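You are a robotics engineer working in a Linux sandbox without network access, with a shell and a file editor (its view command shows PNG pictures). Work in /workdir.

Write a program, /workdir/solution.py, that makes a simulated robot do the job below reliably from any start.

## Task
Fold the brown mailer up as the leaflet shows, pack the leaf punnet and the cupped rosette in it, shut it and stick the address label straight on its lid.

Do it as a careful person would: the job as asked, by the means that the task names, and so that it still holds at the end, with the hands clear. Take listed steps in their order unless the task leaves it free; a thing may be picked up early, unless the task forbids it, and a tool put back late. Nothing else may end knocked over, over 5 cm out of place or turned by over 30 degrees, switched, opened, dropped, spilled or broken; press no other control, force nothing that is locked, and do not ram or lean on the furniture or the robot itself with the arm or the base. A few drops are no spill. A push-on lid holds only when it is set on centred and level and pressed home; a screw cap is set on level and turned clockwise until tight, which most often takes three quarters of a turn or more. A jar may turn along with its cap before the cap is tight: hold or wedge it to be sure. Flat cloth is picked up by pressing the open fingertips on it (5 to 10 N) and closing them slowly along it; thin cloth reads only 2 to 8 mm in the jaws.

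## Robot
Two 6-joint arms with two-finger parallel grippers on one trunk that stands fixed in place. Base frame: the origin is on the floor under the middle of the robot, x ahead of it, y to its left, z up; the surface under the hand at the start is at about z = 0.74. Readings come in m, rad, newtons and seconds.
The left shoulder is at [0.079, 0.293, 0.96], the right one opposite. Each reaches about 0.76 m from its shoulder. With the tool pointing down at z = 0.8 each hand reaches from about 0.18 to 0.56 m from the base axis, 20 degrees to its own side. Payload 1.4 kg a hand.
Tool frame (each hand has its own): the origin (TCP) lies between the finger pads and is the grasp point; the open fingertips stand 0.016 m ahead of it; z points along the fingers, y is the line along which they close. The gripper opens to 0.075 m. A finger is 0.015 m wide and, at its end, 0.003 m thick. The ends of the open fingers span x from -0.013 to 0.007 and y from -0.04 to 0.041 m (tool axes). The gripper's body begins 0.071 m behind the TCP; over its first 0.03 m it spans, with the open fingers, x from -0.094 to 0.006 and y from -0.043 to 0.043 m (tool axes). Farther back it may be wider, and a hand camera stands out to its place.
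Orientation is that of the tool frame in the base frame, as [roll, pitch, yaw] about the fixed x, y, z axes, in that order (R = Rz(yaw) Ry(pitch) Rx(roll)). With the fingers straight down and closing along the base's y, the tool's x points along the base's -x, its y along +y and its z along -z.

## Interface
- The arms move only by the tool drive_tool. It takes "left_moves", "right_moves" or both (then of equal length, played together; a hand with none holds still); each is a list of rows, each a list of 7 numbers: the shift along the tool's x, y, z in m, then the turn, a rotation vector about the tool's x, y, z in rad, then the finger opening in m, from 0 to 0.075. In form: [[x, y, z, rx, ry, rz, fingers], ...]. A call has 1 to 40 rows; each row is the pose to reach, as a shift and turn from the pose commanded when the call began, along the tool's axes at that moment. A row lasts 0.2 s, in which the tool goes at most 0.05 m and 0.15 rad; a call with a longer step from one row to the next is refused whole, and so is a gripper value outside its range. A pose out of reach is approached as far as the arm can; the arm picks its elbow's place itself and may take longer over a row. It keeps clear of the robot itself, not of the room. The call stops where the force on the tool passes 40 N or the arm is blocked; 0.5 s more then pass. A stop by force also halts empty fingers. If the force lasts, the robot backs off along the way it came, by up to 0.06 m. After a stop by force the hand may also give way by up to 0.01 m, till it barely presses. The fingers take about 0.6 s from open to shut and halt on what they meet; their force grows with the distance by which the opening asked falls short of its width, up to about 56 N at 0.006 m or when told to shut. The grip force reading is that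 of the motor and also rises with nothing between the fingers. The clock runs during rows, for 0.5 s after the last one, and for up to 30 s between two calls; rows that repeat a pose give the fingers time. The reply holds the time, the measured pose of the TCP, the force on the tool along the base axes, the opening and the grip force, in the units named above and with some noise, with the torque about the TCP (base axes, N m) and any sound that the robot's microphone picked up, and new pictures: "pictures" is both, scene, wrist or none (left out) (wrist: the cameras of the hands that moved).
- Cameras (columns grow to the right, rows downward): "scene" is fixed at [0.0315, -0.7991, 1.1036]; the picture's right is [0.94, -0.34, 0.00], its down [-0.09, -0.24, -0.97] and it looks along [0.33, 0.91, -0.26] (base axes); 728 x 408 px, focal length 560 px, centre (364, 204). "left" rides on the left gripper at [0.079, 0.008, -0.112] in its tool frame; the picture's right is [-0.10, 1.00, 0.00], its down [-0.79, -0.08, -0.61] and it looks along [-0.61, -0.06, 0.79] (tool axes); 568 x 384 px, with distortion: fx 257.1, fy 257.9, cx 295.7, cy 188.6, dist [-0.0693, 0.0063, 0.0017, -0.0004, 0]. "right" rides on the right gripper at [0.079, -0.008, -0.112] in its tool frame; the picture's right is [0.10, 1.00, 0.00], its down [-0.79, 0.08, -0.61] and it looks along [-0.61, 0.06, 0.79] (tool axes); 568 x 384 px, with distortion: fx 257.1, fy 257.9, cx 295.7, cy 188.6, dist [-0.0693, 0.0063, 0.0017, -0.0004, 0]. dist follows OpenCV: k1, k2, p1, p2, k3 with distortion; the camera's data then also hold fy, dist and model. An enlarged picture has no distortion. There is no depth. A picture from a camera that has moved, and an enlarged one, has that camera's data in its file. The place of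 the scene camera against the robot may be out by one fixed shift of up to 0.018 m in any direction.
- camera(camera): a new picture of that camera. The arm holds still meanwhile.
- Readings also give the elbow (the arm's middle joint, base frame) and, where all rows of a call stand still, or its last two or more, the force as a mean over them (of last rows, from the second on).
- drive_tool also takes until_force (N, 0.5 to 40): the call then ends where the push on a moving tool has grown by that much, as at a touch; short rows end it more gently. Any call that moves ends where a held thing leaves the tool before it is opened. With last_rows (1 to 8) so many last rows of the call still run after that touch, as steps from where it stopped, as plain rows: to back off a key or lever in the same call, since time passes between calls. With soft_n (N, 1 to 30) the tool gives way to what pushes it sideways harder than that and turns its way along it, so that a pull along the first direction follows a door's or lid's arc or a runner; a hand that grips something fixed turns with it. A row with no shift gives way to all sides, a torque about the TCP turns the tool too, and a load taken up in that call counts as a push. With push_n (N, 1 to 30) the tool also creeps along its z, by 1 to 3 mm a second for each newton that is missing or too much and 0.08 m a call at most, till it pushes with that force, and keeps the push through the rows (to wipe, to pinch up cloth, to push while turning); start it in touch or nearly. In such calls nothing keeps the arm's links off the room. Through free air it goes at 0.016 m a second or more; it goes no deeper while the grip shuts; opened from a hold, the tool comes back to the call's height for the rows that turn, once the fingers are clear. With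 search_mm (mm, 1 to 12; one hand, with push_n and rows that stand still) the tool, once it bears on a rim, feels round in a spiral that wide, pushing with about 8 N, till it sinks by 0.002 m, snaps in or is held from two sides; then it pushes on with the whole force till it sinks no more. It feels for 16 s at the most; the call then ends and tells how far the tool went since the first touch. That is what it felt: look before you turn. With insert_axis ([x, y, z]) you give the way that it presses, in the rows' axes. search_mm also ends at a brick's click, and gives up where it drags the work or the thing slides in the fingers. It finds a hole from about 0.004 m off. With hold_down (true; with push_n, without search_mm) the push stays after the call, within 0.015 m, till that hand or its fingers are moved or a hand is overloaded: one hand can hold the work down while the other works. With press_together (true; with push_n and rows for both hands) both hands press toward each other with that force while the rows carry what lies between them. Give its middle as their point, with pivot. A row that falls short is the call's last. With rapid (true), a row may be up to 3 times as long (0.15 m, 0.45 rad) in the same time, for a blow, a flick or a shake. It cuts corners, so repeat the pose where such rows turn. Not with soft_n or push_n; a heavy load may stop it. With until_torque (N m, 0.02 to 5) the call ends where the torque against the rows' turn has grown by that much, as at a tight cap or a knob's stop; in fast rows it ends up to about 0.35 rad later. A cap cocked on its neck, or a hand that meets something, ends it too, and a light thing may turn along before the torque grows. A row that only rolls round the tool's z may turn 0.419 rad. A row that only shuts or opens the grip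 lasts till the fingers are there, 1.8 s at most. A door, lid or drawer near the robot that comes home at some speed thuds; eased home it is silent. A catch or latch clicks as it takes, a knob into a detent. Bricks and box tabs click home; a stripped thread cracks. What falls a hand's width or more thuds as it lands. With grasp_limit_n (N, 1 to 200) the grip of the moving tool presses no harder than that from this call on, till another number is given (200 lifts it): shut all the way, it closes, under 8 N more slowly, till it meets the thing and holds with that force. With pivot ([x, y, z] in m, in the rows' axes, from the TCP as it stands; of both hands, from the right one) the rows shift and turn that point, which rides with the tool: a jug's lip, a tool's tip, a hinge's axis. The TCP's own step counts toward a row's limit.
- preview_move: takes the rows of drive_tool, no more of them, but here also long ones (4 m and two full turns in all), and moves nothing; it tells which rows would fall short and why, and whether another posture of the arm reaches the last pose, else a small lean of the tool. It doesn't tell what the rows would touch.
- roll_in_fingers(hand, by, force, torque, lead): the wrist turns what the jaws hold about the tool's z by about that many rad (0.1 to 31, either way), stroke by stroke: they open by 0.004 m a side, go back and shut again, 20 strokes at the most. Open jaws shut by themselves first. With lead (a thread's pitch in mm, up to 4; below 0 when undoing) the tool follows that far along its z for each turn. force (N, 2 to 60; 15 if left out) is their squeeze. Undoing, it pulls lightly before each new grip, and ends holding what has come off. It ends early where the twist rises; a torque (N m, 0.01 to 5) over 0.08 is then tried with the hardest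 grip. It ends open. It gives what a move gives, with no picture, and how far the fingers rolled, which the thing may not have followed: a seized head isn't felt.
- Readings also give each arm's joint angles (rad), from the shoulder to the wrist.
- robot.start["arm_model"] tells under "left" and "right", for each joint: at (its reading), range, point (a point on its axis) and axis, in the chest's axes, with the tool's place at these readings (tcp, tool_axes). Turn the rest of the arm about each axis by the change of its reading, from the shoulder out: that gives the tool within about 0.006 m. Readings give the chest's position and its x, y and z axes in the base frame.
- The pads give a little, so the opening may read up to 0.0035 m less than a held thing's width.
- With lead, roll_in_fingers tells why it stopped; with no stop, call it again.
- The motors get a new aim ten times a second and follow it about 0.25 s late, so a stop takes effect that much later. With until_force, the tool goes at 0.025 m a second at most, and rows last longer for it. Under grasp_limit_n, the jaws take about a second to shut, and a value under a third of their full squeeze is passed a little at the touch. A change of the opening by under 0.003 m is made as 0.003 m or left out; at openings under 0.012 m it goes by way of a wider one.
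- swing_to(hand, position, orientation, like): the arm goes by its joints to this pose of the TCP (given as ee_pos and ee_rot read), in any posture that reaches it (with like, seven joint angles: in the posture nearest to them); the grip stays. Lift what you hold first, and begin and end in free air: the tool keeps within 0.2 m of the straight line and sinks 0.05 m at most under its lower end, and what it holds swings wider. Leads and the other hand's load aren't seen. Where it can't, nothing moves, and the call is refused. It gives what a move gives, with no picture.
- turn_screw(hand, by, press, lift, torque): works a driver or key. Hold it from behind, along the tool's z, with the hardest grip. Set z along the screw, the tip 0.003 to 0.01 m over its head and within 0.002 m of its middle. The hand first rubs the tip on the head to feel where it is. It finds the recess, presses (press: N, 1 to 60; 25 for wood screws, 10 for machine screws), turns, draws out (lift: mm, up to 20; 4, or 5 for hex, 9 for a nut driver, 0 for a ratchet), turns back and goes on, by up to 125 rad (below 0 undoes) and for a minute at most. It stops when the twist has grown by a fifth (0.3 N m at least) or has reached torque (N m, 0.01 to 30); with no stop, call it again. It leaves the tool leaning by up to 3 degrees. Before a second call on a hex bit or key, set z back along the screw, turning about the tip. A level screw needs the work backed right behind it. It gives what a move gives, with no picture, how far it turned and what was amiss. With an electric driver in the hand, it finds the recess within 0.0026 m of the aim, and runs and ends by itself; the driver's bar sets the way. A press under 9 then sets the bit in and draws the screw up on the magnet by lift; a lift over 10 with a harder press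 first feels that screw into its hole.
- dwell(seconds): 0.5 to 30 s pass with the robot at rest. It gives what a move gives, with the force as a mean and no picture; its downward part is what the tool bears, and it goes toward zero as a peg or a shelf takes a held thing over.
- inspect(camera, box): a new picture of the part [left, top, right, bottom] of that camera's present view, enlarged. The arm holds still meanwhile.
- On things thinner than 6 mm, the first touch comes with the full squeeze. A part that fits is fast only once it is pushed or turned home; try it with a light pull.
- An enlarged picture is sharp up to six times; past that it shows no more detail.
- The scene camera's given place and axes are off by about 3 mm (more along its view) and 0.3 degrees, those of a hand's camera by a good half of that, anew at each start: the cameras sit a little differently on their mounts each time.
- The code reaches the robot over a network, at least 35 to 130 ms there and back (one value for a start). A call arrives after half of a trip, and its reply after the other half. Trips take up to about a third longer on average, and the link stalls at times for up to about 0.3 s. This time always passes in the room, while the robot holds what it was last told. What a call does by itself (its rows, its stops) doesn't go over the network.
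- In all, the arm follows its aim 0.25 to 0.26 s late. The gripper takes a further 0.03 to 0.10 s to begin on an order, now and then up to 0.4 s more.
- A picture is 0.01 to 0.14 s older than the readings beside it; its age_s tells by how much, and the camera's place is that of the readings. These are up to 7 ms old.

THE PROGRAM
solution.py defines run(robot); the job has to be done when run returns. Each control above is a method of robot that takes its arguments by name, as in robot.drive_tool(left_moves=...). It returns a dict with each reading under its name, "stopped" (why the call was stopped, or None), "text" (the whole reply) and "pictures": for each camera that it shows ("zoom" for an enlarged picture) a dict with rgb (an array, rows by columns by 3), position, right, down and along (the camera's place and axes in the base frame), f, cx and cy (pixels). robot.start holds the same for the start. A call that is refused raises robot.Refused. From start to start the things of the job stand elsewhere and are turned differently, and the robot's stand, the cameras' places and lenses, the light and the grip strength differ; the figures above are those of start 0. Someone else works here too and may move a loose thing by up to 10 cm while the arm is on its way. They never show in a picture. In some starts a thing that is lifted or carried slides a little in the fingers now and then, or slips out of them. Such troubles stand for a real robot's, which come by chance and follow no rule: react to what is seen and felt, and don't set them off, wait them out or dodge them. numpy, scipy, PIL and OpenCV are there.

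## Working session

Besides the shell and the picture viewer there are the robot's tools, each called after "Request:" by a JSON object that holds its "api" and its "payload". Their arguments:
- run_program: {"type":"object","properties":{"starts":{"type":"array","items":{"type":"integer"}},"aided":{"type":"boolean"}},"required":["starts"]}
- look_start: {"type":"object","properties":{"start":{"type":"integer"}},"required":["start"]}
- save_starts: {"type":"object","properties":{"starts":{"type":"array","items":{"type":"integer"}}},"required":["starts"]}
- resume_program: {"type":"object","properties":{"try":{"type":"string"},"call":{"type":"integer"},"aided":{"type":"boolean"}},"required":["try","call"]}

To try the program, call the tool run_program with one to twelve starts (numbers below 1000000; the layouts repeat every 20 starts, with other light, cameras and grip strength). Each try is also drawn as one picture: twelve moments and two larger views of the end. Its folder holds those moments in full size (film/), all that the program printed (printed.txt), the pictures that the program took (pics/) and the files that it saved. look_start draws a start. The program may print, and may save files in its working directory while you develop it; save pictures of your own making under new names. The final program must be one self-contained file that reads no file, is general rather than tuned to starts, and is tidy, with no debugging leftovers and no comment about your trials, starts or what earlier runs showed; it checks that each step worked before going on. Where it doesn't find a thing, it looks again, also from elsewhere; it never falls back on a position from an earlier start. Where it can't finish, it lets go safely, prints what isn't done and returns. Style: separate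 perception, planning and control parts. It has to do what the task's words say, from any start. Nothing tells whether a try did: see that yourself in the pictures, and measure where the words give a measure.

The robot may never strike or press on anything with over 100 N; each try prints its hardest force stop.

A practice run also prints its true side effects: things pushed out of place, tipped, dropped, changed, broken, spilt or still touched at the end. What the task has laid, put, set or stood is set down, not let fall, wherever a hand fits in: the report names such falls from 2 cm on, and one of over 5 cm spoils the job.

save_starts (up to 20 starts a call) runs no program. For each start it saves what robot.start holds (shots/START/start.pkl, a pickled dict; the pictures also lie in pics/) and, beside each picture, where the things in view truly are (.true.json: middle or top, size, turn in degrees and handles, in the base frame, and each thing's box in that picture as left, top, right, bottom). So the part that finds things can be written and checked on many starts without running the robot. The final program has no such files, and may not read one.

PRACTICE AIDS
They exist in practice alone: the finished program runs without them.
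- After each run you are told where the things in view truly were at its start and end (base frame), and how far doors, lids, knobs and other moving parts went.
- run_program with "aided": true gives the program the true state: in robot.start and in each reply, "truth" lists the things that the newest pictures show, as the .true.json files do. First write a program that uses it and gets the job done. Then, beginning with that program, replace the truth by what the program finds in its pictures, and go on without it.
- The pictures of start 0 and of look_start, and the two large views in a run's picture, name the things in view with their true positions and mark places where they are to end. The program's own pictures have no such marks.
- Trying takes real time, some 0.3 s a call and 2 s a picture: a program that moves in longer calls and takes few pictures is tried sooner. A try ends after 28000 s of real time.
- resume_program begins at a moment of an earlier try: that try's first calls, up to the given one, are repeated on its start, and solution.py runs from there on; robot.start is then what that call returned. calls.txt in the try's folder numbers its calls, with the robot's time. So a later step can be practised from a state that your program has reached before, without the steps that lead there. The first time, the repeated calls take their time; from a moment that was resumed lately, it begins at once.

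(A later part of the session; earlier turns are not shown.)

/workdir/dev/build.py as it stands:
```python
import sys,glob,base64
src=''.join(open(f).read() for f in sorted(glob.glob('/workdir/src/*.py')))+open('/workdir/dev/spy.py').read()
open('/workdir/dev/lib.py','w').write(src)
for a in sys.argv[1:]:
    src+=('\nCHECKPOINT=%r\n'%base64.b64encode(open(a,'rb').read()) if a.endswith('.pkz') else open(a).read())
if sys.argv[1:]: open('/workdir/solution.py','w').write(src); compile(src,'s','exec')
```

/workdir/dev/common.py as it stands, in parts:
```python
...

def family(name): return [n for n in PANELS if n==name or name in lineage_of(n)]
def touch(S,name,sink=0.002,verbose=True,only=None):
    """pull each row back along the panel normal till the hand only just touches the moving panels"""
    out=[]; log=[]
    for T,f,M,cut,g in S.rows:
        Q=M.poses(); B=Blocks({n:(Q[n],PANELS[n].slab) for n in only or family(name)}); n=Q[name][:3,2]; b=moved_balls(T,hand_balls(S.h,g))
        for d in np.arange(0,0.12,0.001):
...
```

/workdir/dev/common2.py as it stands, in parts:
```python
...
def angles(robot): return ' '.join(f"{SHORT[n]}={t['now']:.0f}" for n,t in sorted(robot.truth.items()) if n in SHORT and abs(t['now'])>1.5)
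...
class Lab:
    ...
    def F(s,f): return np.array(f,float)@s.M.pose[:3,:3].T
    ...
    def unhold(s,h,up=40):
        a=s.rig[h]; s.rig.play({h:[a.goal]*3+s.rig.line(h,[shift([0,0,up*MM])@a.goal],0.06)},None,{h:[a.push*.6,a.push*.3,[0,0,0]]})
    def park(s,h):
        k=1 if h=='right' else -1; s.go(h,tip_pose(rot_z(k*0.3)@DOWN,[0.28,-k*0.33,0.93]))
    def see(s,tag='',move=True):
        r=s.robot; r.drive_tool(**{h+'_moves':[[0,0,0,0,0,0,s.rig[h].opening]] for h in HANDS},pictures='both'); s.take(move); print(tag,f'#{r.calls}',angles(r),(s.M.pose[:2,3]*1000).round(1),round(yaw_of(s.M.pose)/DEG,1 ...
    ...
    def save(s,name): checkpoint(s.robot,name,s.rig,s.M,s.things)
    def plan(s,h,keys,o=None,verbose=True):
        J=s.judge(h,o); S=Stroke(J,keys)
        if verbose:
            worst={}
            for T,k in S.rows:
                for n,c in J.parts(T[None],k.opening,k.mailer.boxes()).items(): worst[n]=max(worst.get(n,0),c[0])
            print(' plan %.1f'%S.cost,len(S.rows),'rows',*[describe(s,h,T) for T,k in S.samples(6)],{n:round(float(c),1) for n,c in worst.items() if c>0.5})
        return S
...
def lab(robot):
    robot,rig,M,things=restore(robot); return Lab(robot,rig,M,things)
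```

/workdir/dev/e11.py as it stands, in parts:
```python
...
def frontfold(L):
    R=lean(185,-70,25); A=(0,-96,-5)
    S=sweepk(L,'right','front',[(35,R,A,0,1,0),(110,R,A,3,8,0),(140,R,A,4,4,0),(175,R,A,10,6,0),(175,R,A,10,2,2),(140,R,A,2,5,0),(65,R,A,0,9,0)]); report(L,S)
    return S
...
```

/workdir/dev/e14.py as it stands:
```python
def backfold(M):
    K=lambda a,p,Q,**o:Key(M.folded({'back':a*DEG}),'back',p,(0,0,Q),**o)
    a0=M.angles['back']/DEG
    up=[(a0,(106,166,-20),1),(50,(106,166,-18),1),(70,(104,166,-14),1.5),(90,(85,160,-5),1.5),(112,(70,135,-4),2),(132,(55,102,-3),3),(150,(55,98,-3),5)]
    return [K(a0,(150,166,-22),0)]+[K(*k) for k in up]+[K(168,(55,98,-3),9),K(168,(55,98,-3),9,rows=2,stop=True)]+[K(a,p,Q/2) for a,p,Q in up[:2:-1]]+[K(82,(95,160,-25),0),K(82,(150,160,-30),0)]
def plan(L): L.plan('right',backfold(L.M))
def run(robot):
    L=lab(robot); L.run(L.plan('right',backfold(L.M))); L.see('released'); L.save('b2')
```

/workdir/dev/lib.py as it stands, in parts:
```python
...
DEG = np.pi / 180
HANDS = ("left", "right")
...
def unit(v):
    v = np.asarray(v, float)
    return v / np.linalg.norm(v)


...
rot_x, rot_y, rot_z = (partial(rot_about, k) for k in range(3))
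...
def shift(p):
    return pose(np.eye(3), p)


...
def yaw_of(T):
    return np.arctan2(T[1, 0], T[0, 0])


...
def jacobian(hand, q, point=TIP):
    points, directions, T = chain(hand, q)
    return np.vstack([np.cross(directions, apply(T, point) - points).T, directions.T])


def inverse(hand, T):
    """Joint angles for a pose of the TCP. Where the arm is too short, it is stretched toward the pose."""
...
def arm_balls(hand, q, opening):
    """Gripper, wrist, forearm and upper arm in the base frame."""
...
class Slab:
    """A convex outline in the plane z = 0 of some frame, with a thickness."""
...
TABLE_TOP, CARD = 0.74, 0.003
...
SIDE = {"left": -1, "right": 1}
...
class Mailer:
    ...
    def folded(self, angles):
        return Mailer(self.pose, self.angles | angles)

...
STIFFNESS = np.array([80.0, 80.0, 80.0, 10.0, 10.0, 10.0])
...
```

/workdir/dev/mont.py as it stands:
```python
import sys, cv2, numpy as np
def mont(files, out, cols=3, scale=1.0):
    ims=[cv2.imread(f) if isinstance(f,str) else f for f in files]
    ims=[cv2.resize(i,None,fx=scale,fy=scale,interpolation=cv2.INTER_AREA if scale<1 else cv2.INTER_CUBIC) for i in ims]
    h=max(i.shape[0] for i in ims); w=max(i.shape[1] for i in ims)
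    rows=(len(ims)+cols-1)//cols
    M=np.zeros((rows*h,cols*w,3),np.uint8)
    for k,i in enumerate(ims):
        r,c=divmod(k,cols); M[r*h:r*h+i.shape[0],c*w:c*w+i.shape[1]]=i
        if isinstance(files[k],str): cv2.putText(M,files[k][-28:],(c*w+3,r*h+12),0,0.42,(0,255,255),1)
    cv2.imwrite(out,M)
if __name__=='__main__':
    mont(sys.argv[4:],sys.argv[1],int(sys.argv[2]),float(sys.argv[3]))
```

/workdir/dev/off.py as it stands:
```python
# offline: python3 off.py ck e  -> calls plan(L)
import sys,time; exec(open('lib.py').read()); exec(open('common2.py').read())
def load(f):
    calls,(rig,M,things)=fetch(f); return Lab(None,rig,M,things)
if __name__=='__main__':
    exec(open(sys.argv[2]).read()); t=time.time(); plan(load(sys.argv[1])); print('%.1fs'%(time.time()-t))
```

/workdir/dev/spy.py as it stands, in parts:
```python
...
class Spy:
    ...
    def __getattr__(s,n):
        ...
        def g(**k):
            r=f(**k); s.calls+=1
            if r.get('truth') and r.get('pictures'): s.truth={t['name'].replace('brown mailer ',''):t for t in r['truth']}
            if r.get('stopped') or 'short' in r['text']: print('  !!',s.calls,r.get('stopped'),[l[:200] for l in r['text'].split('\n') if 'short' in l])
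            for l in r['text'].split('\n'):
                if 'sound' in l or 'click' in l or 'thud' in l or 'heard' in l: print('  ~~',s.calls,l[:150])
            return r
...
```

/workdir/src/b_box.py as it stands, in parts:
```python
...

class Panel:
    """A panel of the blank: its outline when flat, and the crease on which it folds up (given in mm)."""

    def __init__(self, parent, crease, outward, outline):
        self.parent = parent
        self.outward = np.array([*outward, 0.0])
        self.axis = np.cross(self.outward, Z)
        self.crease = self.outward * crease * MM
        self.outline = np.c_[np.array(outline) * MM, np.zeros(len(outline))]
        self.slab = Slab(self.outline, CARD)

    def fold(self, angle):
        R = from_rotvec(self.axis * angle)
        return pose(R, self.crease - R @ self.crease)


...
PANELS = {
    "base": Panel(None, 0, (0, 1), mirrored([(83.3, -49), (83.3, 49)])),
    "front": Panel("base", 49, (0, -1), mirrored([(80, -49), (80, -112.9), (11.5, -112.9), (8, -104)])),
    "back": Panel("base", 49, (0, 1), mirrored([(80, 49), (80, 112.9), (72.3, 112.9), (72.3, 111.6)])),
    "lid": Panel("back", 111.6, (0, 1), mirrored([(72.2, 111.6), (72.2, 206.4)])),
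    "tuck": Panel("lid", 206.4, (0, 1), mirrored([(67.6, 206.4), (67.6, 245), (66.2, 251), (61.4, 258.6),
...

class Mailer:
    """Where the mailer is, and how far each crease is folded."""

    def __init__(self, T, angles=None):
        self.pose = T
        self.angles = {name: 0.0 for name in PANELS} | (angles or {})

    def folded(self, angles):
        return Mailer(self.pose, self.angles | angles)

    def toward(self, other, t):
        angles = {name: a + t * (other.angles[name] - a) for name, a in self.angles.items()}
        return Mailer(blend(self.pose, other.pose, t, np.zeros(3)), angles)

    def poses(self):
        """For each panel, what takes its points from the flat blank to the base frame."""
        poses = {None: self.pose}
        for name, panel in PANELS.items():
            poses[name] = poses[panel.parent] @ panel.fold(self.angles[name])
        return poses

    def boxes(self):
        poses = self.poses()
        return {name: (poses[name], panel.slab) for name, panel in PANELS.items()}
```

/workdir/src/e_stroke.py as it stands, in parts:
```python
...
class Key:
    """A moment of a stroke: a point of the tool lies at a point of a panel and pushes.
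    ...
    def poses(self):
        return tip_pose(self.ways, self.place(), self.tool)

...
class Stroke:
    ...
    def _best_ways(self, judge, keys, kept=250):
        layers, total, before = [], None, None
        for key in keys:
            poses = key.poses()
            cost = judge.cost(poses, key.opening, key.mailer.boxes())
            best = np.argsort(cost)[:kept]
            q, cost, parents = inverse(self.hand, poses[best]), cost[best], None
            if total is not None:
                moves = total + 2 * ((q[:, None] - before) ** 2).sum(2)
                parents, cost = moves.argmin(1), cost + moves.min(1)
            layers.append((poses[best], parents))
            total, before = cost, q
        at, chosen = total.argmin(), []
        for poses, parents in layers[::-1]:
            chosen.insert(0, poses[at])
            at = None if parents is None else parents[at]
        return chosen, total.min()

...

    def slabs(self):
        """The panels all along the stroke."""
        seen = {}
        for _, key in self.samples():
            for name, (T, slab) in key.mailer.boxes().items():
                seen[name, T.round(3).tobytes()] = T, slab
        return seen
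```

```bash
cd /workdir
cat >> dev/common2.py <<'E'
def pinch_ways(M,panel,into,spread=66,skew=0):
    """level-frame orientations with the pads on the panel's faces, pointing about along `into` (flat axes)"""
    Q=rot_z(-yaw_of(M.pose))@M.poses()[panel][:3,:3]; z=unit(into); R=np.column_stack([np.cross(Z,z),Z,z])
    a=np.arange(-spread,spread+1,6)*DEG; W=Q@rot_z(a)@R; return np.concatenate([W,W@rot_z(np.pi)])
def sgn(h): return 1 if h=='right' else -1
E
cat > dev/e15.py <<'E'
def take_front(M,h):
    s=sgn(h); p=(s*38,-80,0); F=lambda a:M.folded({'front':a*DEG}); a=max(M.angles['front']/DEG,68)
    W=lambda a:pinch_ways(F(a),'front',(0,1,0),42)
    return [Key(F(a),'front',(s*50,-135,-5),opening=50,ways=W(a)),Key(F(a),'front',(p[0],p[1],-5),opening=50,ways=W(a),rows=8),Key(F(a),'front',p,opening=0,ways=W(a),rows=6,stop=True),
        Key(F(90),'front',p,push=(0,8,0),opening=0,ways=W(90),rows=5),Key(F(90),'front',p,push=(0,20,0),opening=0,ways=W(90),rows=3,stop=True)]
def earfold(M,side,wall,top=172):
    n=f'{side} {wall} ear'; s=SIDE[side]; t=1 if wall=='back' else -1; hh=18 if wall=='back' else 28
    K=lambda a,r,w,Q=0,hh=hh,**o:Key(M.folded({n:a*DEG}),n,(s*(80+r),t*(49+hh),w),(0,0,Q),**o)
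    a0=M.angles[n]/DEG
    return [K(a0,50,-22,hh=hh+25),K(a0,30,-8)]+[K(a,30,-2,1.5) for a in np.linspace(a0+15,top,7)]+[K(top,30,-2,3,rows=2,stop=True),K(135,30,-3),K(100,30,-5),K(90,32,-16),K(90,40,-30,hh=hh+45)]
def plan(L):
    L.M.angles['back']=76.3*DEG
    S=L.plan('left',take_front(L.M,'left')); T=S.rows[-1][0]; o=arm_balls('left',inverse('left',T),.003); L.M.angles['front']=np.pi/2
    L.plan('right',earfold(L.M,'right','back'),o); L.M.angles['right back ear']=1.5; L.plan('right',earfold(L.M,'right','front'),o)
def run(robot):
    L=lab(robot); L.M.angles['back']=76.3*DEG; L.unhold('left'); L.park('right')
    L.run(L.plan('left',take_front(L.M,'left'))); L.see('pinched'); L.M.angles['front']=np.pi/2; L.save('pinched')
    for w in ('back','front'):
        L.run(L.plan('right',earfold(L.M,'right',w))); L.M.angles[f'right {w} ear']=1.5; L.see('ear'); L.save(w)
E
cd dev; python3 off.py ../runs/032_start1/ck_b2.pkz e15.py
```

```text
 plan 10.5 23 rows (0,270,21) (359,262,22) (358,254,22) (357,242,24) (359,208,17) (360,180,18) {'front': 2.1, 'plinth': 3.1}
 plan 5.9 41 rows (29,302,37) (30,292,43) (37,310,49) (45,318,59) (45,310,49) (45,310,49) {'right back ear': 2.8}
 plan 2.5 37 rows (360,335,34) (15,338,30) (37,347,24) (44,27,36) (44,7,30) (44,7,30) {'right wing': 0.6}
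3.8s
```

```bash
cd /workdir; python3 dev/build.py runs/032_start1/ck_b2.pkz dev/common2.py dev/e15.py
```

```text
(no output)
```

Request:
{"api": "resume_program", "payload": {"try": "032_start1", "call": 125, "aided": true}}

```text
start 1: the program ran to its end; ended at 349 s after 14 calls; force stops 0; side effects: post box front is still touched; picture: runs/033_start1/film.png
truly, at the start (base frame, m): brown mailer middle [0.282, -0.097, 0.741], turned -84.0 degrees; leaf punnet middle [0.357, 0.23, 0.76], turned -59.0 degrees; brown mailer inside top [0.286, -0.096, 0.743], turned -84.0 degrees; cupped rosette middle [0.442, 0.282, 0.763], turned -59.0 degrees; address label middle [0.419, -0.427, 0.815], turned -106.0 degrees; brown mailer right back ear middle [0.371, -0.189, 0.741], turned to 0.0 degrees (shut 90.0, open 0.0); brown mailer right outer wall middle [0.294, -0.211, 0.741], turned to -0.0 degrees (shut 90.0, open 0.0); brown mailer left inner wall middle [0.264, 0.086, 0.741], turned to -0.0 degrees (shut 90.0, open 0.0); brown mailer right wall top middle [0.298, -0.246, 0.741], turned to -0.0 degrees (shut 90.0, open 0.0); brown mailer left wall top middle [0.267, 0.052, 0.741], turned to -0.0 degrees (shut 90.0, open 0.0); brown mailer back wall middle [0.363, -0.088, 0.741], turned to -0.0 degrees (shut 90.0, open 0.0); brown mailer right inner wall middle [0.301, -0.28, 0.741], turned to -0.0 degrees (shut 90.0, open 0.0); brown mailer right lid wing middle [0.45, -0.175, 0.741], turned to 0.0 degrees (shut 90.0, open 0.0); brown mailer left outer wall middle [0.271, 0.018, 0.741], turned to -0.0 degrees (shut 90.0, open 0.0); brown mailer left back ear middle [0.351, 0.012, 0.741], turned to 0.0 degrees (shut 90.0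, open 0.0); brown mailer right front ear middle [0.214, -0.206, 0.741], turned to -0.0 degrees (shut 90.0, open 0.0)
truly, at the end (base frame, m): brown mailer middle [0.366, -0.089, 0.742], turned -82.0 degrees; leaf punnet middle [0.357, 0.231, 0.76], turned -59.0 degrees; brown mailer inside top [0.37, -0.088, 0.743], turned -82.0 degrees; cupped rosette middle [0.443, 0.282, 0.763], turned -59.0 degrees; address label middle [0.419, -0.427, 0.815], turned -106.0 degrees; brown mailer front wall middle [0.315, -0.096, 0.773], turned to 84.4 degrees (shut 90.0, open 0.0); brown mailer right front ear middle [0.347, -0.172, 0.773], turned to 91.9 degrees (shut 90.0, open 0.0); brown mailer left front ear middle [0.3, 0.004, 0.771], turned to 0.1 degrees (shut 90.0, open 0.0); brown mailer right back ear middle [0.427, -0.18, 0.773], turned to 25.2 degrees (shut 90.0, open 0.0); brown mailer right outer wall middle [0.383, -0.203, 0.742], turned to -0.0 degrees (shut 90.0, open 0.0); brown mailer right lid wing middle [0.456, -0.172, 0.848], turned to -1.3 degrees (shut 90.0, open 0.0); brown mailer right wall top middle [0.388, -0.237, 0.742], turned to 0.4 degrees (shut 90.0, open 0.0); brown mailer right inner wall middle [0.393, -0.271, 0.742], turned to 0.0 degrees (shut 90.0, open 0.0); brown mailer left outer wall middle [0.349, 0.025, 0.742], turned to 0.6 degrees (shut 90.0, open 0.0); brown mailer back wall middle [0.422, -0.08, 0.772], turned to 76.0 degrees (shut 90.0, open 0.0); brown mailer left back ear middle [0.41, 0.02, 0.77], turned to -6.7 degrees (shut 90.0, open 0.0)
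truly, parts that move: brown mailer right back ear turns from 90 (shut) to 0 (open) degrees: 0 at the start, -16 to 52.7 on the way, 25.2 at the end; brown mailer right outer wall turns from 90 (shut) to 0 (open) degrees: -0 at the start, -0 to -0 on the way, -0 at the end; brown mailer left inner wall turns from 90 (shut) to 0 (open) degrees: -0 at the start, -0 to 0.4 on the way, 0.2 at the end; brown mailer right wall top turns from 90 (shut) to 0 (open) degrees: -0 at the start, -0 to 0.5 on the way, 0.4 at the end; brown mailer left wall top turns from 90 (shut) to 0 (open) degrees: -0 at the start, -0.2 to -0 on the way, -0.1 at the end; brown mailer back wall turns from 90 (shut) to 0 (open) degrees: -0 at the start, -0 to 145.3 on the way, 76 at the end; brown mailer right inner wall turns from 90 (shut) to 0 (open) degrees: -0 at the start, -0 to -0 on the way, 0 at the end; brown mailer right lid wing turns from 90 (shut) to 0 (open) degrees: 0 at the start, -4.6 to 1.5 on the way, -1.3 at the end
 plan 10.4 23 rows (1,285,22) (0,277,22) (360,270,22) (359,256,22) (359,222,13) (360,180,11) {'front': 2.5, 'plinth': 2.7}
   [-34. -52.  51.] [-38. -61.  29.] [4. 1. 3.] 2 B=71 F=64 lbe=-7 ([0.365, -0.091, 0.743], -83.0, 1)
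   [-30. -34.  56.] [-38. -49.  31.] [ 1. -1. 23.] 2 B=71 F=83 lbe=-7 ([0.365, -0.092, 0.742], -83.0, 0)
pinched #131 B=71 F=83 lbe=-7 [365.  -91.9] -83.1 0
checkpoint pinched call 131
 plan 4.5 37 rows (29,290,45) (29,290,45) (45,310,49) (45,310,49) (45,310,49) (45,310,49) {'right back ear': 3.1}
   [71. 77. 31.] [51. 49. 19.] [ 6. -2.  3.] 0 B=84 F=84 lbe=-7 L=-2 rbe=53 rw=-5 ([0.367, -0.088, 0.741], -81.0, 0)
ear #135 B=76 F=84 lbe=-7 rbe=25 [366.3 -88.6] -81.6 0
checkpoint back call 135
 plan 2.6 36 rows (14,315,28) (22,315,28) (59,335,34) (75,7,30) (59,347,24) (59,347,24) {}
   [ 48. -46.  30.] [ 51. -46.  28.] [-0.  3. -1.] 0 B=76 F=84 lbe=-7 rbe=25 rfe=172 ([0.366, -0.089, 0.742], -82.0, 0)
ear #139 B=76 F=84 lbe=-7 rbe=25 rfe=92 [366.2 -88.7] -81.8 0
checkpoint front call 139
```

```bash
cd /workdir; ls runs/033_start1/pics/*.png | tail -18 | tr '\n' ' '; python3 dev/mont.py /tmp/m.png 2 0.9 $(ls runs/033_start1/pics/*scene.png | tail -7 | sed -n '1p;2p;4p;6p')
```

```text
runs/033_start1/pics/172_scene.png runs/033_start1/pics/176_left.png runs/033_start1/pics/176_scene.png runs/033_start1/pics/177_left.png runs/033_start1/pics/177_scene.png runs/033_start1/pics/178_left.png runs/033_start1/pics/178_right.png runs/033_start1/pics/178_scene.png runs/033_start1/pics/180_right.png runs/033_start1/pics/180_scene.png runs/033_start1/pics/182_left.png runs/033_start1/pics/182_right.png runs/033_start1/pics/182_scene.png runs/033_start1/pics/184_right.png runs/033_start1/pics/184_scene.png runs/033_start1/pics/186_left.png runs/033_start1/pics/186_right.png runs/033_start1/pics/186_scene.png 
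```

View /tmp/m.png

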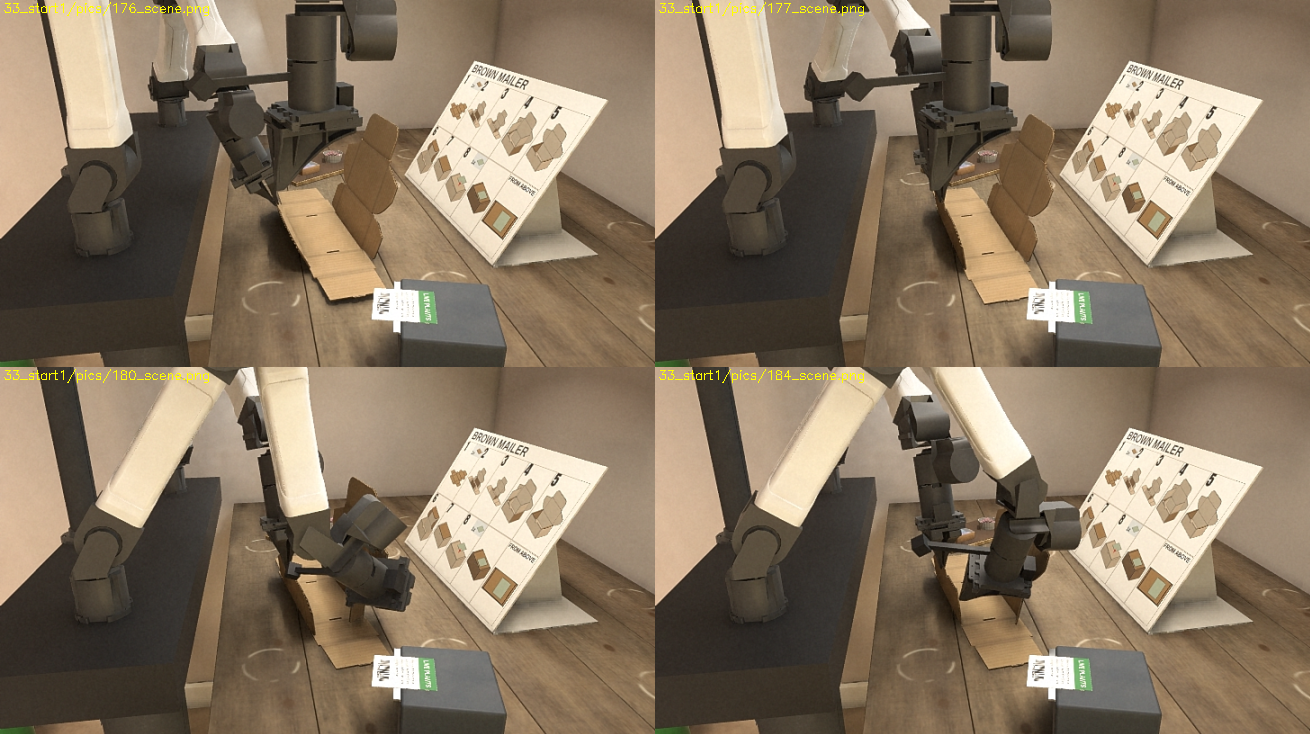

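```bash
cd /workdir; python3 - <<'E'
s=open('dev/spy.py').read()
s=s.replace("            if r.get('truth')","            with open('log.txt','a') as o: o.write(f\"#{s.calls} {n} { {a:(len(b) if isinstance(b,list) else b) for a,b in k.items()} }\\n\"+'\\n'.join(l for l in r['text'].split('\\n') if 'truth' not in l)[:1500]+'\\n')\n            if r.get('truth')")
open('dev/spy.py','w').write(s)
s=open('src/b_box.py').read()
s=s.replace("        self.slab = Slab(self.outline, CARD)\n","        self.slab, self.thick_slab = Slab(self.outline, CARD), Slab(self.outline, CARD + BACKING)\n")
s=s.replace("class Panel:","BACKING = 0.03\n\n\nclass Panel:")
s=s.replace('''class Mailer:''','''def family(name):
    """A panel and all that hang on it."""
    return [name, *(member for child, panel in PANELS.items() if panel.parent == name for member in family(child))]


class Mailer:''')
open('src/b_box.py','w').write(s)
s=open('src/e_stroke.py').read()
s=s.replace('''    def toward(self, other, t):''','''    def slabs(self):
        """The panels as obstacles. Those being touched are thickened on their far side, so nothing goes through."""
        slabs = self.mailer.boxes()
        if self.opening == 0 and abs(self.point[2]) > CARD / 3:
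            for name in family(self.panel):
                if name == self.panel or abs(self.mailer.angles[name]) < 20 * DEG and self.panel != "base":
                    slabs[name] = slabs[name][0] @ shift(-np.sign(self.point[2]) * BACKING / 2 * Z), PANELS[name].thick_slab
        return slabs

    def toward(self, other, t):''').replace("key.opening, key.mailer.boxes())","key.opening, key.slabs())")
open('src/e_stroke.py','w').write(s)
s=open('dev/common2.py').read().replace("k.opening,k.mailer.boxes())","k.opening,k.slabs())")
open('dev/common2.py','w').write(s)
s=open('dev/e15.py').read()
s=s.replace("opening=50,ways=W(a),rows=8)","opening=50,ways=W(a),rows=8,stop=True)")
open('dev/e15.py','w').write(s)
E
cd dev; python3 build.py; python3 off.py ../runs/032_start1/ck_b2.pkz e15.py; python3 off.py ../runs/031_start1/ck_held.pkz e14.py
```

```text
 plan 10.5 23 rows (0,270,21) (359,262,22) (358,254,22) (357,242,24) (359,208,17) (360,180,18) {'front': 2.1, 'plinth': 3.1}
 plan 6.6 48 rows (75,7,30) (40,15,43) (29,348,42) (45,323,55) (54,315,55) (45,310,49) {'right wing': 0.9}
 plan 2.5 37 rows (360,335,34) (15,338,30) (37,347,24) (44,27,36) (44,7,30) (44,7,30) {'right wing': 0.6}
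3.1s
 plan 3.2 70 rows (29,342,46) (30,354,54) (52,21,40) (75,72,22) (75,119,9) (75,180,0) {}
1.6s
```

```bash
cd /workdir; sed -i "s/for w in ('back','front'):/for w in ():/" dev/e15.py; python3 dev/build.py runs/032_start1/ck_b2.pkz dev/common2.py dev/e15.py
```

```text
(no output)
```

Request:
{"api": "resume_program", "payload": {"try": "032_start1", "call": 125, "aided": true}}

```text
start 1: the program ran to its end; ended at 318 s after 7 calls; force stops 0; side effects: post box front is still touched; picture: runs/034_start1/film.png
truly, at the start (base frame, m): brown mailer middle [0.282, -0.097, 0.741], turned -84.0 degrees; leaf punnet middle [0.357, 0.23, 0.76], turned -59.0 degrees; brown mailer inside top [0.286, -0.096, 0.743], turned -84.0 degrees; cupped rosette middle [0.442, 0.282, 0.763], turned -59.0 degrees; address label middle [0.419, -0.427, 0.815], turned -106.0 degrees; brown mailer right back ear middle [0.371, -0.189, 0.741], turned to 0.0 degrees (shut 90.0, open 0.0); brown mailer right outer wall middle [0.294, -0.211, 0.741], turned to -0.0 degrees (shut 90.0, open 0.0); brown mailer left inner wall middle [0.264, 0.086, 0.741], turned to -0.0 degrees (shut 90.0, open 0.0); brown mailer right wall top middle [0.298, -0.246, 0.741], turned to -0.0 degrees (shut 90.0, open 0.0); brown mailer left wall top middle [0.267, 0.052, 0.741], turned to -0.0 degrees (shut 90.0, open 0.0); brown mailer back wall middle [0.363, -0.088, 0.741], turned to -0.0 degrees (shut 90.0, open 0.0); brown mailer right inner wall middle [0.301, -0.28, 0.741], turned to -0.0 degrees (shut 90.0, open 0.0); brown mailer right lid wing middle [0.45, -0.175, 0.741], turned to 0.0 degrees (shut 90.0, open 0.0); brown mailer left outer wall middle [0.271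, 0.018, 0.741], turned to -0.0 degrees (shut 90.0, open 0.0); brown mailer left back ear middle [0.351, 0.012, 0.741], turned to 0.0 degrees (shut 90.0, open 0.0); brown mailer right front ear middle [0.214, -0.206, 0.741], turned to -0.0 degrees (shut 90.0, open 0.0)
truly, at the end (base frame, m): brown mailer middle [0.37, -0.094, 0.742], turned -83.0 degrees; leaf punnet middle [0.357, 0.231, 0.76], turned -59.0 degrees; brown mailer inside top [0.374, -0.094, 0.743], turned -83.0 degrees; cupped rosette middle [0.443, 0.282, 0.763], turned -59.0 degrees; address label middle [0.419, -0.427, 0.815], turned -106.0 degrees; brown mailer front wall middle [0.317, -0.101, 0.772], turned to 82.1 degrees (shut 90.0, open 0.0); brown mailer left front ear middle [0.304, -0.001, 0.771], turned to 0.5 degrees (shut 90.0, open 0.0); brown mailer left outer wall middle [0.355, 0.02, 0.742], turned to 0.7 degrees (shut 90.0, open 0.0); brown mailer back wall middle [0.429, -0.086, 0.771], turned to 70.5 degrees (shut 90.0, open 0.0); brown mailer left wall top middle [0.35, 0.054, 0.742], turned to -0.2 degrees (shut 90.0, open 0.0); brown mailer left back ear middle [0.417, 0.014, 0.769], turned to -6.7 degrees (shut 90.0, open 0.0); brown mailer right front ear middle [0.33, -0.202, 0.771], turned to 0.4 degrees (shut 90.0, open 0.0); brown mailer lid middle [0.454, -0.083, 0.846], turned to 0.5 degrees (shut 90.0, open 0.0); brown mailer left lid wing middle [0.442, 0.011, 0.845], turned to -0.0 degrees (shut 90.0, open 0.0); brown mailer left inner wall middle [0.346, 0.088, 0.743], turned to 0.2 degrees (shut 90.0, open 0.0); brown mailer right outer wall middle [0.384, -0.208, 0.742], turned to 0.0 degrees (shut 90.0, open 0.0)
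truly, parts that move: brown mailer right back ear turns from 90 (shut) to 0 (open) degrees: 0 at the start, -6.7 to 0 on the way, -6.7 at the end; brown mailer right outer wall turns from 90 (shut) to 0 (open) degrees: -0 at the start, -0 to -0 on the way, 0 at the end; brown mailer left inner wall turns from 90 (shut) to 0 (open) degrees: -0 at the start, -0 to 0.3 on the way, 0.2 at the end; brown mailer right wall top turns from 90 (shut) to 0 (open) degrees: -0 at the start, -0 to 0.5 on the way, 0.5 at the end; brown mailer left wall top turns from 90 (shut) to 0 (open) degrees: -0 at the start, -0.2 to -0 on the way, -0.2 at the end; brown mailer back wall turns from 90 (shut) to 0 (open) degrees: -0 at the start, -0 to 76.1 on the way, 70.5 at the end; brown mailer right inner wall turns from 90 (shut) to 0 (open) degrees: -0 at the start, -0 to -0 on the way, 0 at the end; brown mailer right lid wing turns from 90 (shut) to 0 (open) degrees: 0 at the start, 0 to 1.4 on the way, 1.4 at the end
 plan 10.4 23 rows (1,285,22) (0,277,22) (360,270,22) (359,256,22) (359,222,13) (360,180,11) {'front': 2.5, 'plinth': 2.7}
   [-34. -62.  45.] [-38. -65.  27.] [-1. -1.  2.] 50 B=76 F=36 lbe=-7 ([0.36, -0.094, 0.745], -84.0, 4)
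   [-34. -51.  52.] [-38. -61.  29.] [2. 0. 2.] 2 B=70 F=63 lbe=-7 ([0.369, -0.094, 0.743], -83.0, 1)
   [-30. -31.  57.] [-38. -49.  31.] [-1. -2. 25.] 2 B=70 F=82 lbe=-7 ([0.37, -0.094, 0.742], -83.0, 0)
pinched #132 B=70 F=82 lbe=-7 [369.6 -94.3] -82.7 0
checkpoint pinched call 132
```

```bash
cd /workdir; grep -v "right_\|chest\|elbow" runs/034_start1/log.txt | cut -c1-260 | head -70
```

```text
#126 drive_tool {'left_moves': 7}
time: 300.6
left_ee_pos: [0.3363, 0.0883, 0.8126]
left_ee_rot: [-3.095, -0.028, -2.506]
left_contact_force: [-0.4, 0.2, -1.4]
left_moment: [0.03, -0.04, -0.02]
left_grip_width: 0.0
left_grip_force: 41.9
left_joint angles: [0.517, 0.496, 0.0, 1.908, 0.705, 1.527, 1.154]
left joints allow a turn about the tool's z of: [3.316, -0.873]
time: 303.9
left_ee_pos: [0.3349, 0.0889, 0.813]
left_ee_rot: [-3.1, -0.029, -2.506]
left_contact_force: [0.8, 1.5, -0.7]
left_moment: [0.0, -0.03, -0.01]
left_grip_width: 0.0
left_grip_force: 41.2
left_joint angles: [0.517, 0.494, 0.0, 1.906, 0.716, 1.527, 1.154]
right joints allow a turn about the tool's z of: [2.618, -1.745]
#128 drive_tool {'left_moves': 29}
time: 310.4
left_ee_pos: [0.2438, -0.0576, 0.8447]
left_ee_rot: [2.792, -0.045, 1.759]
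left_contact_force: [-0.3, 2.0, 0.2]
left_moment: [0.04, -0.02, 0.04]
left_grip_width: 0.0496
left_grip_force: 0.0
left_joint angles: [1.253, 0.754, 0.0, 1.377, 1.007, 1.923, -0.138]
left joints allow a turn about the tool's z of: [0.349, -2.269]
#129 drive_tool {'left_moves': 9, 'pictures': 'both'}
time: 312.9
left_ee_pos: [0.2681, -0.0626, 0.7975]
left_ee_rot: [2.798, 0.038, 1.722]
left_contact_force: [-1.2, 0.5, 1.9]
left_moment: [0.02, 0.01, 0.03]
left_grip_width: 0.0496
left_grip_force: 0.2
left_joint angles: [1.201, 0.785, 0.0, 1.511, 0.73, 1.897, -0.23]
left joints allow a turn about the tool's z of: [0.524, -0.873]
#130 drive_tool {'left_moves': 6, 'pictures': 'both'}
time: 314.8
left_ee_pos: [0.2791, -0.0604, 0.8049]
left_ee_rot: [2.765, 0.136, 1.683]
left_contact_force: [0.7, -2.0, 2.0]
left_moment: [0.24, -0.13, 0.05]
left_grip_width: 0.0022
left_grip_force: 53.9
left_joint angles: [1.18, 0.684, 0.0, 1.66, 0.559, 1.895, -0.293]
left joints allow a turn about the tool's z of: [0.698, -2.443]
#131 drive_tool {'left_moves': 8, 'pictures': 'both'}
time: 317.2
left_ee_pos: [0.3011, -0.056, 0.8089]
left_ee_rot: [3.112, 0.237, 1.712]
left_contact_force: [-1.6, 0.7, 25.3]
left_moment: [0.29, -0.32, 0.06]
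left_grip_width: 0.0022
left_grip_force: 54.0
left_joint angles: [0.99, 0.689, 0.0, 1.578, 0.648, 1.497, -0.428]
left joints allow a turn about the tool's z of: [1.571, -2.618]
time: 318.0
left_ee_pos: [0.3013, -0.0563, 0.8092]
left_ee_rot: [3.112, 0.239, 1.712]
left_contact_force: [-2.1, 0.7, 25.0]
left_mean force: [-1.53, 0.96, 25.16]
left_moment: [0.24, -0.34, 0.05]
left_grip_width: 0.0022
left_grip_force: 54.2
left_joint angles: [0.99, 0.689, 0.0, 1.576, 0.648, 1.497, -0.428]
left joints allow a turn about the tool's z of: [1.571, -2.618]
right joints allow a turn about the tool's z of: [2.618, -1.745]
```

```bash
cd /workdir/dev; cat > t1.py <<'E'
def plan(L):
    for h in HANDS:
        a=L.rig[h]; qc=inverse(h,a.commanded); print(h,'cmd',qc,'read',a.joints,'diff',(qc-a.joints)/DEG,'aim-read',(a.aim-a.joints)/DEG,a.sense,a.bias,a.friction/DEG,a.force)
        print(np.linalg.lstsq(jacobian(h,a.joints,np.zeros(3)).T,(qc-a.joints)*STIFFNESS,rcond=None)[0])
E
python3 off.py ../runs/034_start1/ck_pinched.pkz t1.py; cd ..;  python3 dev/mont.py /tmp/m.png 2 1 runs/034_start1/pics/176_left.png runs/034_start1/pics/176_scene.png
```

```text
left cmd [-0.98  0.86  1.65  0.66  1.73  0.42] read [-0.99  0.69  1.58  0.65  1.64  0.43] diff [ 0.53  9.71  4.26  0.53  4.9  -0.5 ] aim-read [-0.09  1.9   1.7  -1.52  3.86 -1.28] [ 1.  1. -1.  1.  1.  1.] [0. 0. 0. 0. 0. 0.] [0.43 1.39 0.88 0.7  0.73 0.73] [-1.6  0.7 25.3]
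[  8.01  -8.49 -31.43   1.46   2.16  -0.06]
right cmd [-0.05 -0.04  1.99  1.17  1.58 -0.37] read [-0.05 -0.02  1.98  1.16  1.59 -0.35] diff [-0.38 -0.88  0.52  0.57 -0.61 -0.86] aim-read [ 0.23  0.18 -0.31 -0.45  0.52 -0.03] [-1. -1.  1.  1. -1. -1.] [0. 0. 0. 0. 0. 0.] [0.38 0.98 0.81 0.99 1.04 0.68] [1.8 0.7 0.8]
[-7.51 -2.24 -1.4   0.43 -1.65  0.2 ]
0.0s[ WARN:0@0.009] global loadsave.cpp:275 findDecoder imread_('runs/034_start1/pics/176_left.png'): can't open/read file: check file path/integrity
[ WARN:0@0.009] global loadsave.cpp:275 findDecoder imread_('runs/034_start1/pics/176_scene.png'): can't open/read file: check file path/integrity
Traceback (most recent call last):
  File "/workdir/dev/mont.py", line 13, in <module>
    mont(sys.argv[4:],sys.argv[1],int(sys.argv[2]),float(sys.argv[3]))
    ~~~~^^^^^^^^^^^^^^^^^^^^^^^^^^^^^^^^^^^^^^^^^^^^^^^^^^^^^^^^^^^^^^
  File "/workdir/dev/mont.py", line 4, in mont
    ims=[cv2.resize(i,None,fx=scale,fy=scale,interpolation=cv2.INTER_AREA if scale<1 else cv2.INTER_CUBIC) for i in ims]
         ~~~~~~~~~~^^^^^^^^^^^^^^^^^^^^^^^^^^^^^^^^^^^^^^^^^^^^^^^^^^^^^^^^^^^^^^^^^^^^^^^^^^^^^^^^^^^^^^^
cv2.error: OpenCV(4.12.0) /io/opencv/modules/imgproc/src/resize.cpp:4208: error: (-215:Assertion failed) !ssize.empty() in function 'resize'
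```

View /tmp/m.png

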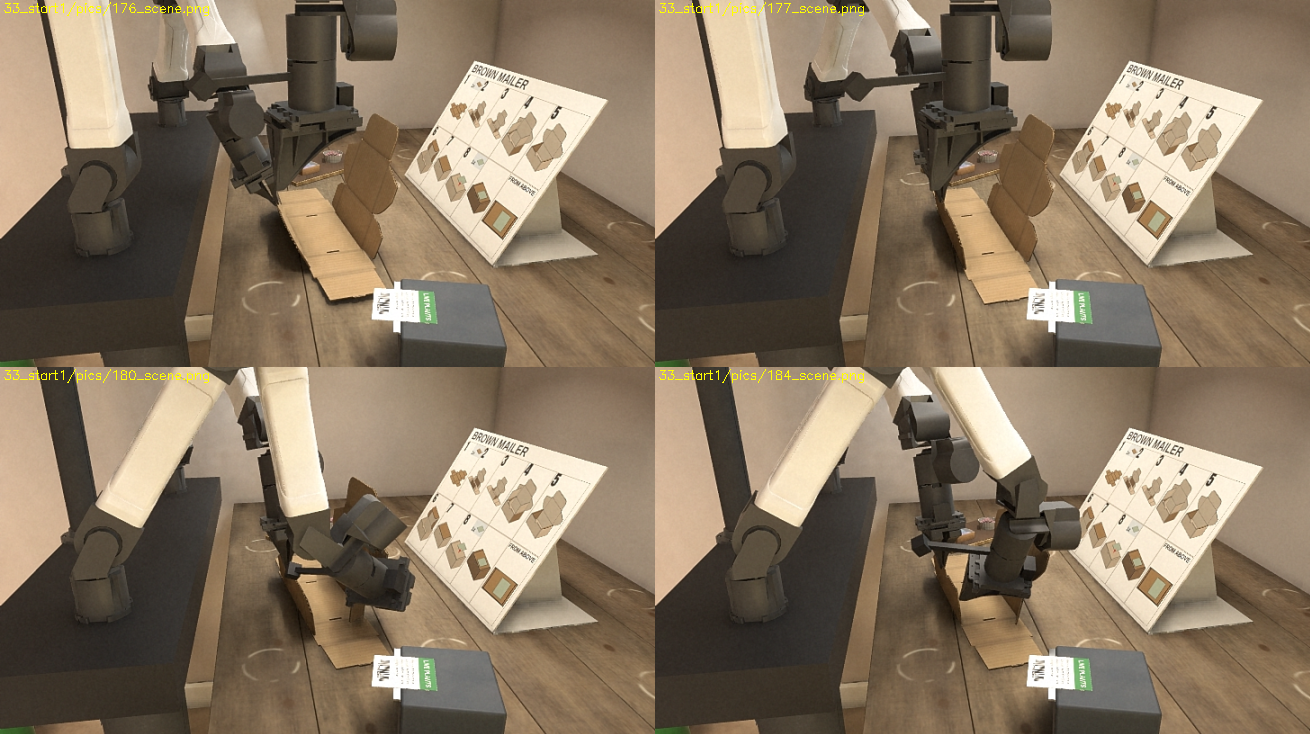

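```bash
cd /workdir; f=$(ls runs/034_start1/pics/*_left.png | tail -4 | head -1); g=${f/_left/_scene}; echo $f; python3 - $g <<'E'
import cv2,sys
i=cv2.imread(sys.argv[1])[90:300,190:460]; cv2.imwrite('/tmp/c.png',cv2.resize(i,None,fx=2.4,fy=2.4,interpolation=cv2.INTER_CUBIC))
E
python3 dev/mont.py /tmp/m.png 2 1 $f /tmp/c.png
```

```text
runs/034_start1/pics/177_left.png
```

View /tmp/m.png

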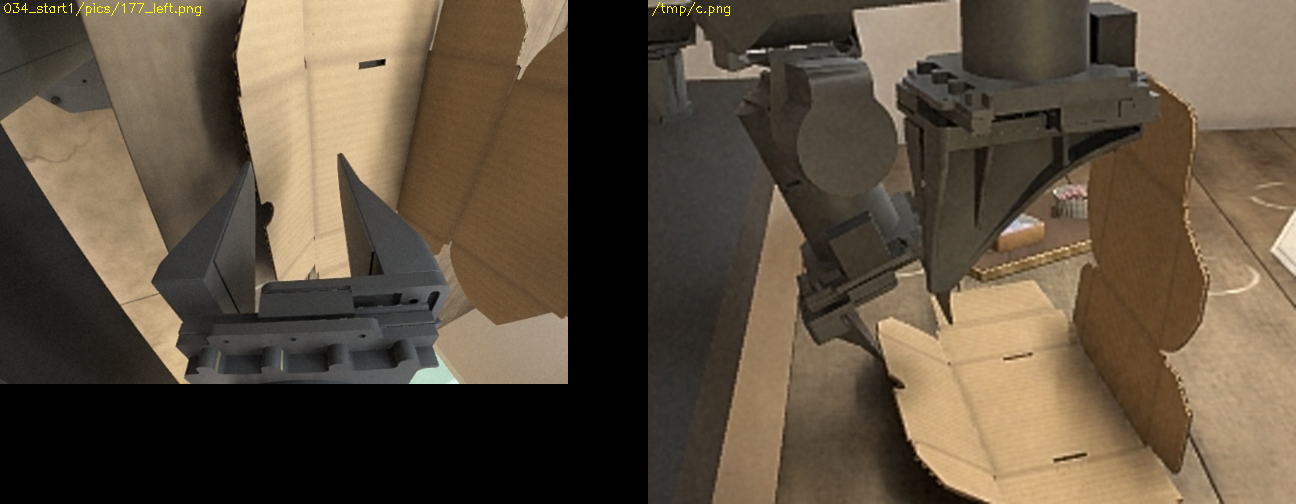

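```bash
cd /workdir; python3 - <<'E'
s=open('dev/e15.py').read()
a=s.index("def take_front"); b=s.index("def earfold")
s=s[:a]+'''def frontfold(M,s=1):
    K=lambda a,p,Q,**o:Key(M.folded({'front':a*DEG}),'front',(s*p[0],*p[1:]),(0,0,Q),**o)
    a0=M.angles['front']/DEG
    up=[(a0+15,(25,-96,-12),1.5),(90,(25,-98,-5),2.5),(115,(25,-100,-3),4),(135,(25,-100,-3),6)]
    return [K(a0,(25,-140,-35),0),K(a0,(25,-96,-24),0)]+[K(*k) for k in up]+[K(155,(25,-100,-3),9),K(155,(25,-100,-3),9,rows=2,stop=True)]+[K(a,p,Q/2) for a,p,Q in up[:0:-1]]+[K(76,(25,-100,-14),0),K(76,(25,-140,-20),0)]
def take_front(M,h):
    s=sgn(h); p=(s*38,-80,0); F=lambda a:M.folded({'front':a*DEG}); a=M.angles['front']/DEG
    W=lambda a:pinch_ways(F(a),'front',(0,1,0),42)
    return [Key(F(a),'front',(s*50,-135,0),opening=50,ways=W(a)),Key(F(a),'front',p,opening=50,ways=W(a),rows=8),Key(F(a),'front',p,opening=0,ways=W(a),rows=6,stop=True),
        Key(F(90),'front',p,push=(0,8,0),opening=0,ways=W(90),rows=5),Key(F(90),'front',p,push=(0,20,0),opening=0,ways=W(90),rows=3,stop=True)]
'''+s[b:]
s=s.replace("    S=L.plan('left',take_front","    L.plan('right',frontfold(L.M)); L.M.angles['front']=76*DEG\n    S=L.plan('left',take_front")
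s=s.replace("L.unhold('left'); L.park('right')","L.run(L.plan('right',frontfold(L.M))); L.M.angles['front']=76*DEG; L.unhold('left'); L.park('right'); L.see('folded'); L.save('folded')").replace("for w in ():","for w in ('back','front'):")
open('dev/e15.py','w').write(s)
E
cd dev; python3 off.py ../runs/032_start1/ck_b2.pkz e15.py; cd ..; python3 dev/build.py runs/032_start1/ck_b2.pkz dev/common2.py dev/e15.py
```

```text
 plan 1.6 37 rows (180,52,11) (180,275,3) (180,275,9) (180,275,9) (180,275,9) (180,275,9) {'front': 0.8}
 plan 6.8 23 rows (358,228,18) (358,228,18) (358,228,18) (358,228,18) (359,199,16) (360,180,18) {'front': 2.1}
 plan 6.6 48 rows (75,7,30) (40,15,43) (29,348,42) (45,323,55) (54,315,55) (45,310,49) {'right wing': 0.9}
 plan 2.5 37 rows (360,335,34) (15,338,30) (37,347,24) (44,27,36) (44,7,30) (44,7,30) {'right wing': 0.6}
5.1s
```

Request:
{"api": "resume_program", "payload": {"try": "032_start1", "call": 125, "aided": true}}

```text
start 1: the program ran to its end; ended at 367 s after 18 calls; force stops 0; side effects: post box front is still touched; picture: runs/035_start1/film.png
truly, at the start (base frame, m): brown mailer middle [0.282, -0.097, 0.741], turned -84.0 degrees; leaf punnet middle [0.357, 0.23, 0.76], turned -59.0 degrees; brown mailer inside top [0.286, -0.096, 0.743], turned -84.0 degrees; cupped rosette middle [0.442, 0.282, 0.763], turned -59.0 degrees; address label middle [0.419, -0.427, 0.815], turned -106.0 degrees; brown mailer right back ear middle [0.371, -0.189, 0.741], turned to 0.0 degrees (shut 90.0, open 0.0); brown mailer right outer wall middle [0.294, -0.211, 0.741], turned to -0.0 degrees (shut 90.0, open 0.0); brown mailer left inner wall middle [0.264, 0.086, 0.741], turned to -0.0 degrees (shut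 90.0, open 0.0); brown mailer right wall top middle [0.298, -0.246, 0.741], turned to -0.0 degrees (shut 90.0, open 0.0); brown mailer left wall top middle [0.267, 0.052, 0.741], turned to -0.0 degrees (shut 90.0, open 0.0); brown mailer back wall middle [0.363, -0.088, 0.741], turned to -0.0 degrees (shut 90.0, open 0.0); brown mailer right inner wall middle [0.301, -0.28, 0.741], turned to -0.0 degrees (shut 90.0, open 0.0); brown mailer right lid wing middle [0.45, -0.175, 0.741], turned to 0.0 degrees (shut 90.0, open 0.0); brown mailer left outer wall middle [0.271, 0.018, 0.741], turned to -0.0 degrees (shut 90.0, open 0.0); brown mailer left back ear middle [0.351, 0.012, 0.741], turned to 0.0 degrees (shut 90.0, open 0.0); brown mailer right front ear middle [0.214, -0.206, 0.741], turned to -0.0 degrees (shut 90.0, open 0.0)
truly, at the end (base frame, m): brown mailer middle [0.39, -0.079, 0.741], turned -74.0 degrees; brown mailer inside top [0.394, -0.078, 0.743], turned -74.0 degrees; cupped rosette middle [0.443, 0.282, 0.763], turned -59.0 degrees; address label middle [0.419, -0.427, 0.815], turned -106.0 degrees; brown mailer front wall middle [0.341, -0.093, 0.773], turned to 85.7 degrees (shut 90.0, open 0.0); brown mailer right front ear middle [0.383, -0.163, 0.773], turned to 91.1 degrees (shut 90.0, open 0.0); brown mailer left front ear middle [0.313, 0.005, 0.771], turned to -1.5 degrees (shut 90.0, open 0.0); brown mailer right back ear middle [0.459, -0.142, 0.778], turned to 90.6 degrees (shut 90.0, open 0.0); brown mailer right outer wall middle [0.422, -0.189, 0.742], turned to 0.1 degrees (shut 90.0, open 0.0); brown mailer right wall top middle [0.431, -0.223, 0.742], turned to 0.3 degrees (shut 90.0, open 0.0); brown mailer left outer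 wall middle [0.359, 0.032, 0.742], turned to 0.8 degrees (shut 90.0, open 0.0); brown mailer right inner wall middle [0.441, -0.256, 0.742], turned to -0.0 degrees (shut 90.0, open 0.0); brown mailer right lid wing middle [0.523, -0.14, 0.833], turned to 1.4 degrees (shut 90.0, open 0.0); brown mailer back wall middle [0.455, -0.06, 0.768], turned to 55.3 degrees (shut 90.0, open 0.0); brown mailer left wall top middle [0.35, 0.065, 0.742], turned to 1.3 degrees (shut 90.0, open 0.0); brown mailer left back ear middle [0.428, 0.037, 0.765], turned to -5.9 degrees (shut 90.0, open 0.0)
truly, parts that move: brown mailer right back ear turns from 90 (shut) to 0 (open) degrees: 0 at the start, -6.7 to 172 on the way, 90.6 at the end; brown mailer right outer wall turns from 90 (shut) to 0 (open) degrees: -0 at the start, -0 to 0.3 on the way, 0.1 at the end; brown mailer left inner wall turns from 90 (shut) to 0 (open) degrees: -0 at the start, -0 to 0.3 on the way, 0.3 at the end; brown mailer right wall top turns from 90 (shut) to 0 (open) degrees: -0 at the start, -0 to 0.5 on the way, 0.3 at the end; brown mailer left wall top turns from 90 (shut) to 0 (open) degrees: -0 at the start, -0.3 to 1.3 on the way, 1.3 at the end; brown mailer back wall turns from 90 (shut) to 0 (open) degrees: -0 at the start, -0 to 76.1 on the way, 55.3 at the end; brown mailer right inner wall turns from 90 (shut) to 0 (open) degrees: -0 at the start, -0 to -0 on the way, -0 at the end; brown mailer right lid wing turns from 90 (shut) to 0 (open) degrees: 0 at the start, 0 to 1.4 on the way, 1.4 at the end
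 plan 1.6 37 rows (180,52,11) (180,275,3) (180,275,9) (180,275,9) (180,275,9) (180,275,9) {'front': 0.8}
   [ 32. -19.  15.] [25. -4. 24.] [ 2. -6.  5.] 0 B=74 F=106 lbe=-7 rbe=-7 ([0.37, -0.087, 0.741], -74.0, 0)
folded #131 B=74 F=56 lbe=-7 [370.7 -87.2] -74.2 0
checkpoint folded call 131
 plan 10.0 25 rows (0,270,33) (359,264,33) (357,257,34) (356,249,35) (358,210,18) (360,180,18) {'front': 2.2, 'plinth': 1.8}
   [-36. -64.  38.] [-38. -66.  26.] [ 4. -1.  1.] 2 B=72 F=55 lbe=-7 lo=2 ([0.381, -0.087, 0.746], -76.0, 3)
   [-33. -35.  42.] [-38. -49.  31.] [ 1. -0. 17.] 3 B=72 F=85 lbe=-7 ([0.391, -0.079, 0.742], -74.0, 0)
pinched #135 B=72 F=85 lbe=-7 [390.6 -79. ] -74.3 0
checkpoint pinched call 135
 plan 9.4 41 rows (44,335,34) (29,355,39) (355,355,39) (344,335,34) (344,335,34) (344,335,34) {'right back ear': 3.1}
   [53. 49. 18.] [51. 49. 19.] [ 0. -2.  2.] 0 B=47 F=85 rbe=172 ([0.391, -0.079, 0.742], -74.0, 0)
ear #139 B=55 F=85 lbe=-6 rbe=91 [390.6 -78.8] -74.3 0
checkpoint back call 139
 plan 2.3 37 rows (14,335,34) (22,335,34) (67,347,24) (75,7,30) (75,20,18) (75,20,18) {}
   [ 52. -45.  23.] [ 51. -45.  28.] [ 2.  7. -1.] 0 B=55 F=86 lbe=-6 rbe=91 rfe=172 ([0.39, -0.079, 0.741], -74.0, 0)
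ear #143 B=55 F=86 lbe=-6 rbe=91 rfe=91 [390.4 -78.7] -74.3 0
checkpoint front call 143
```

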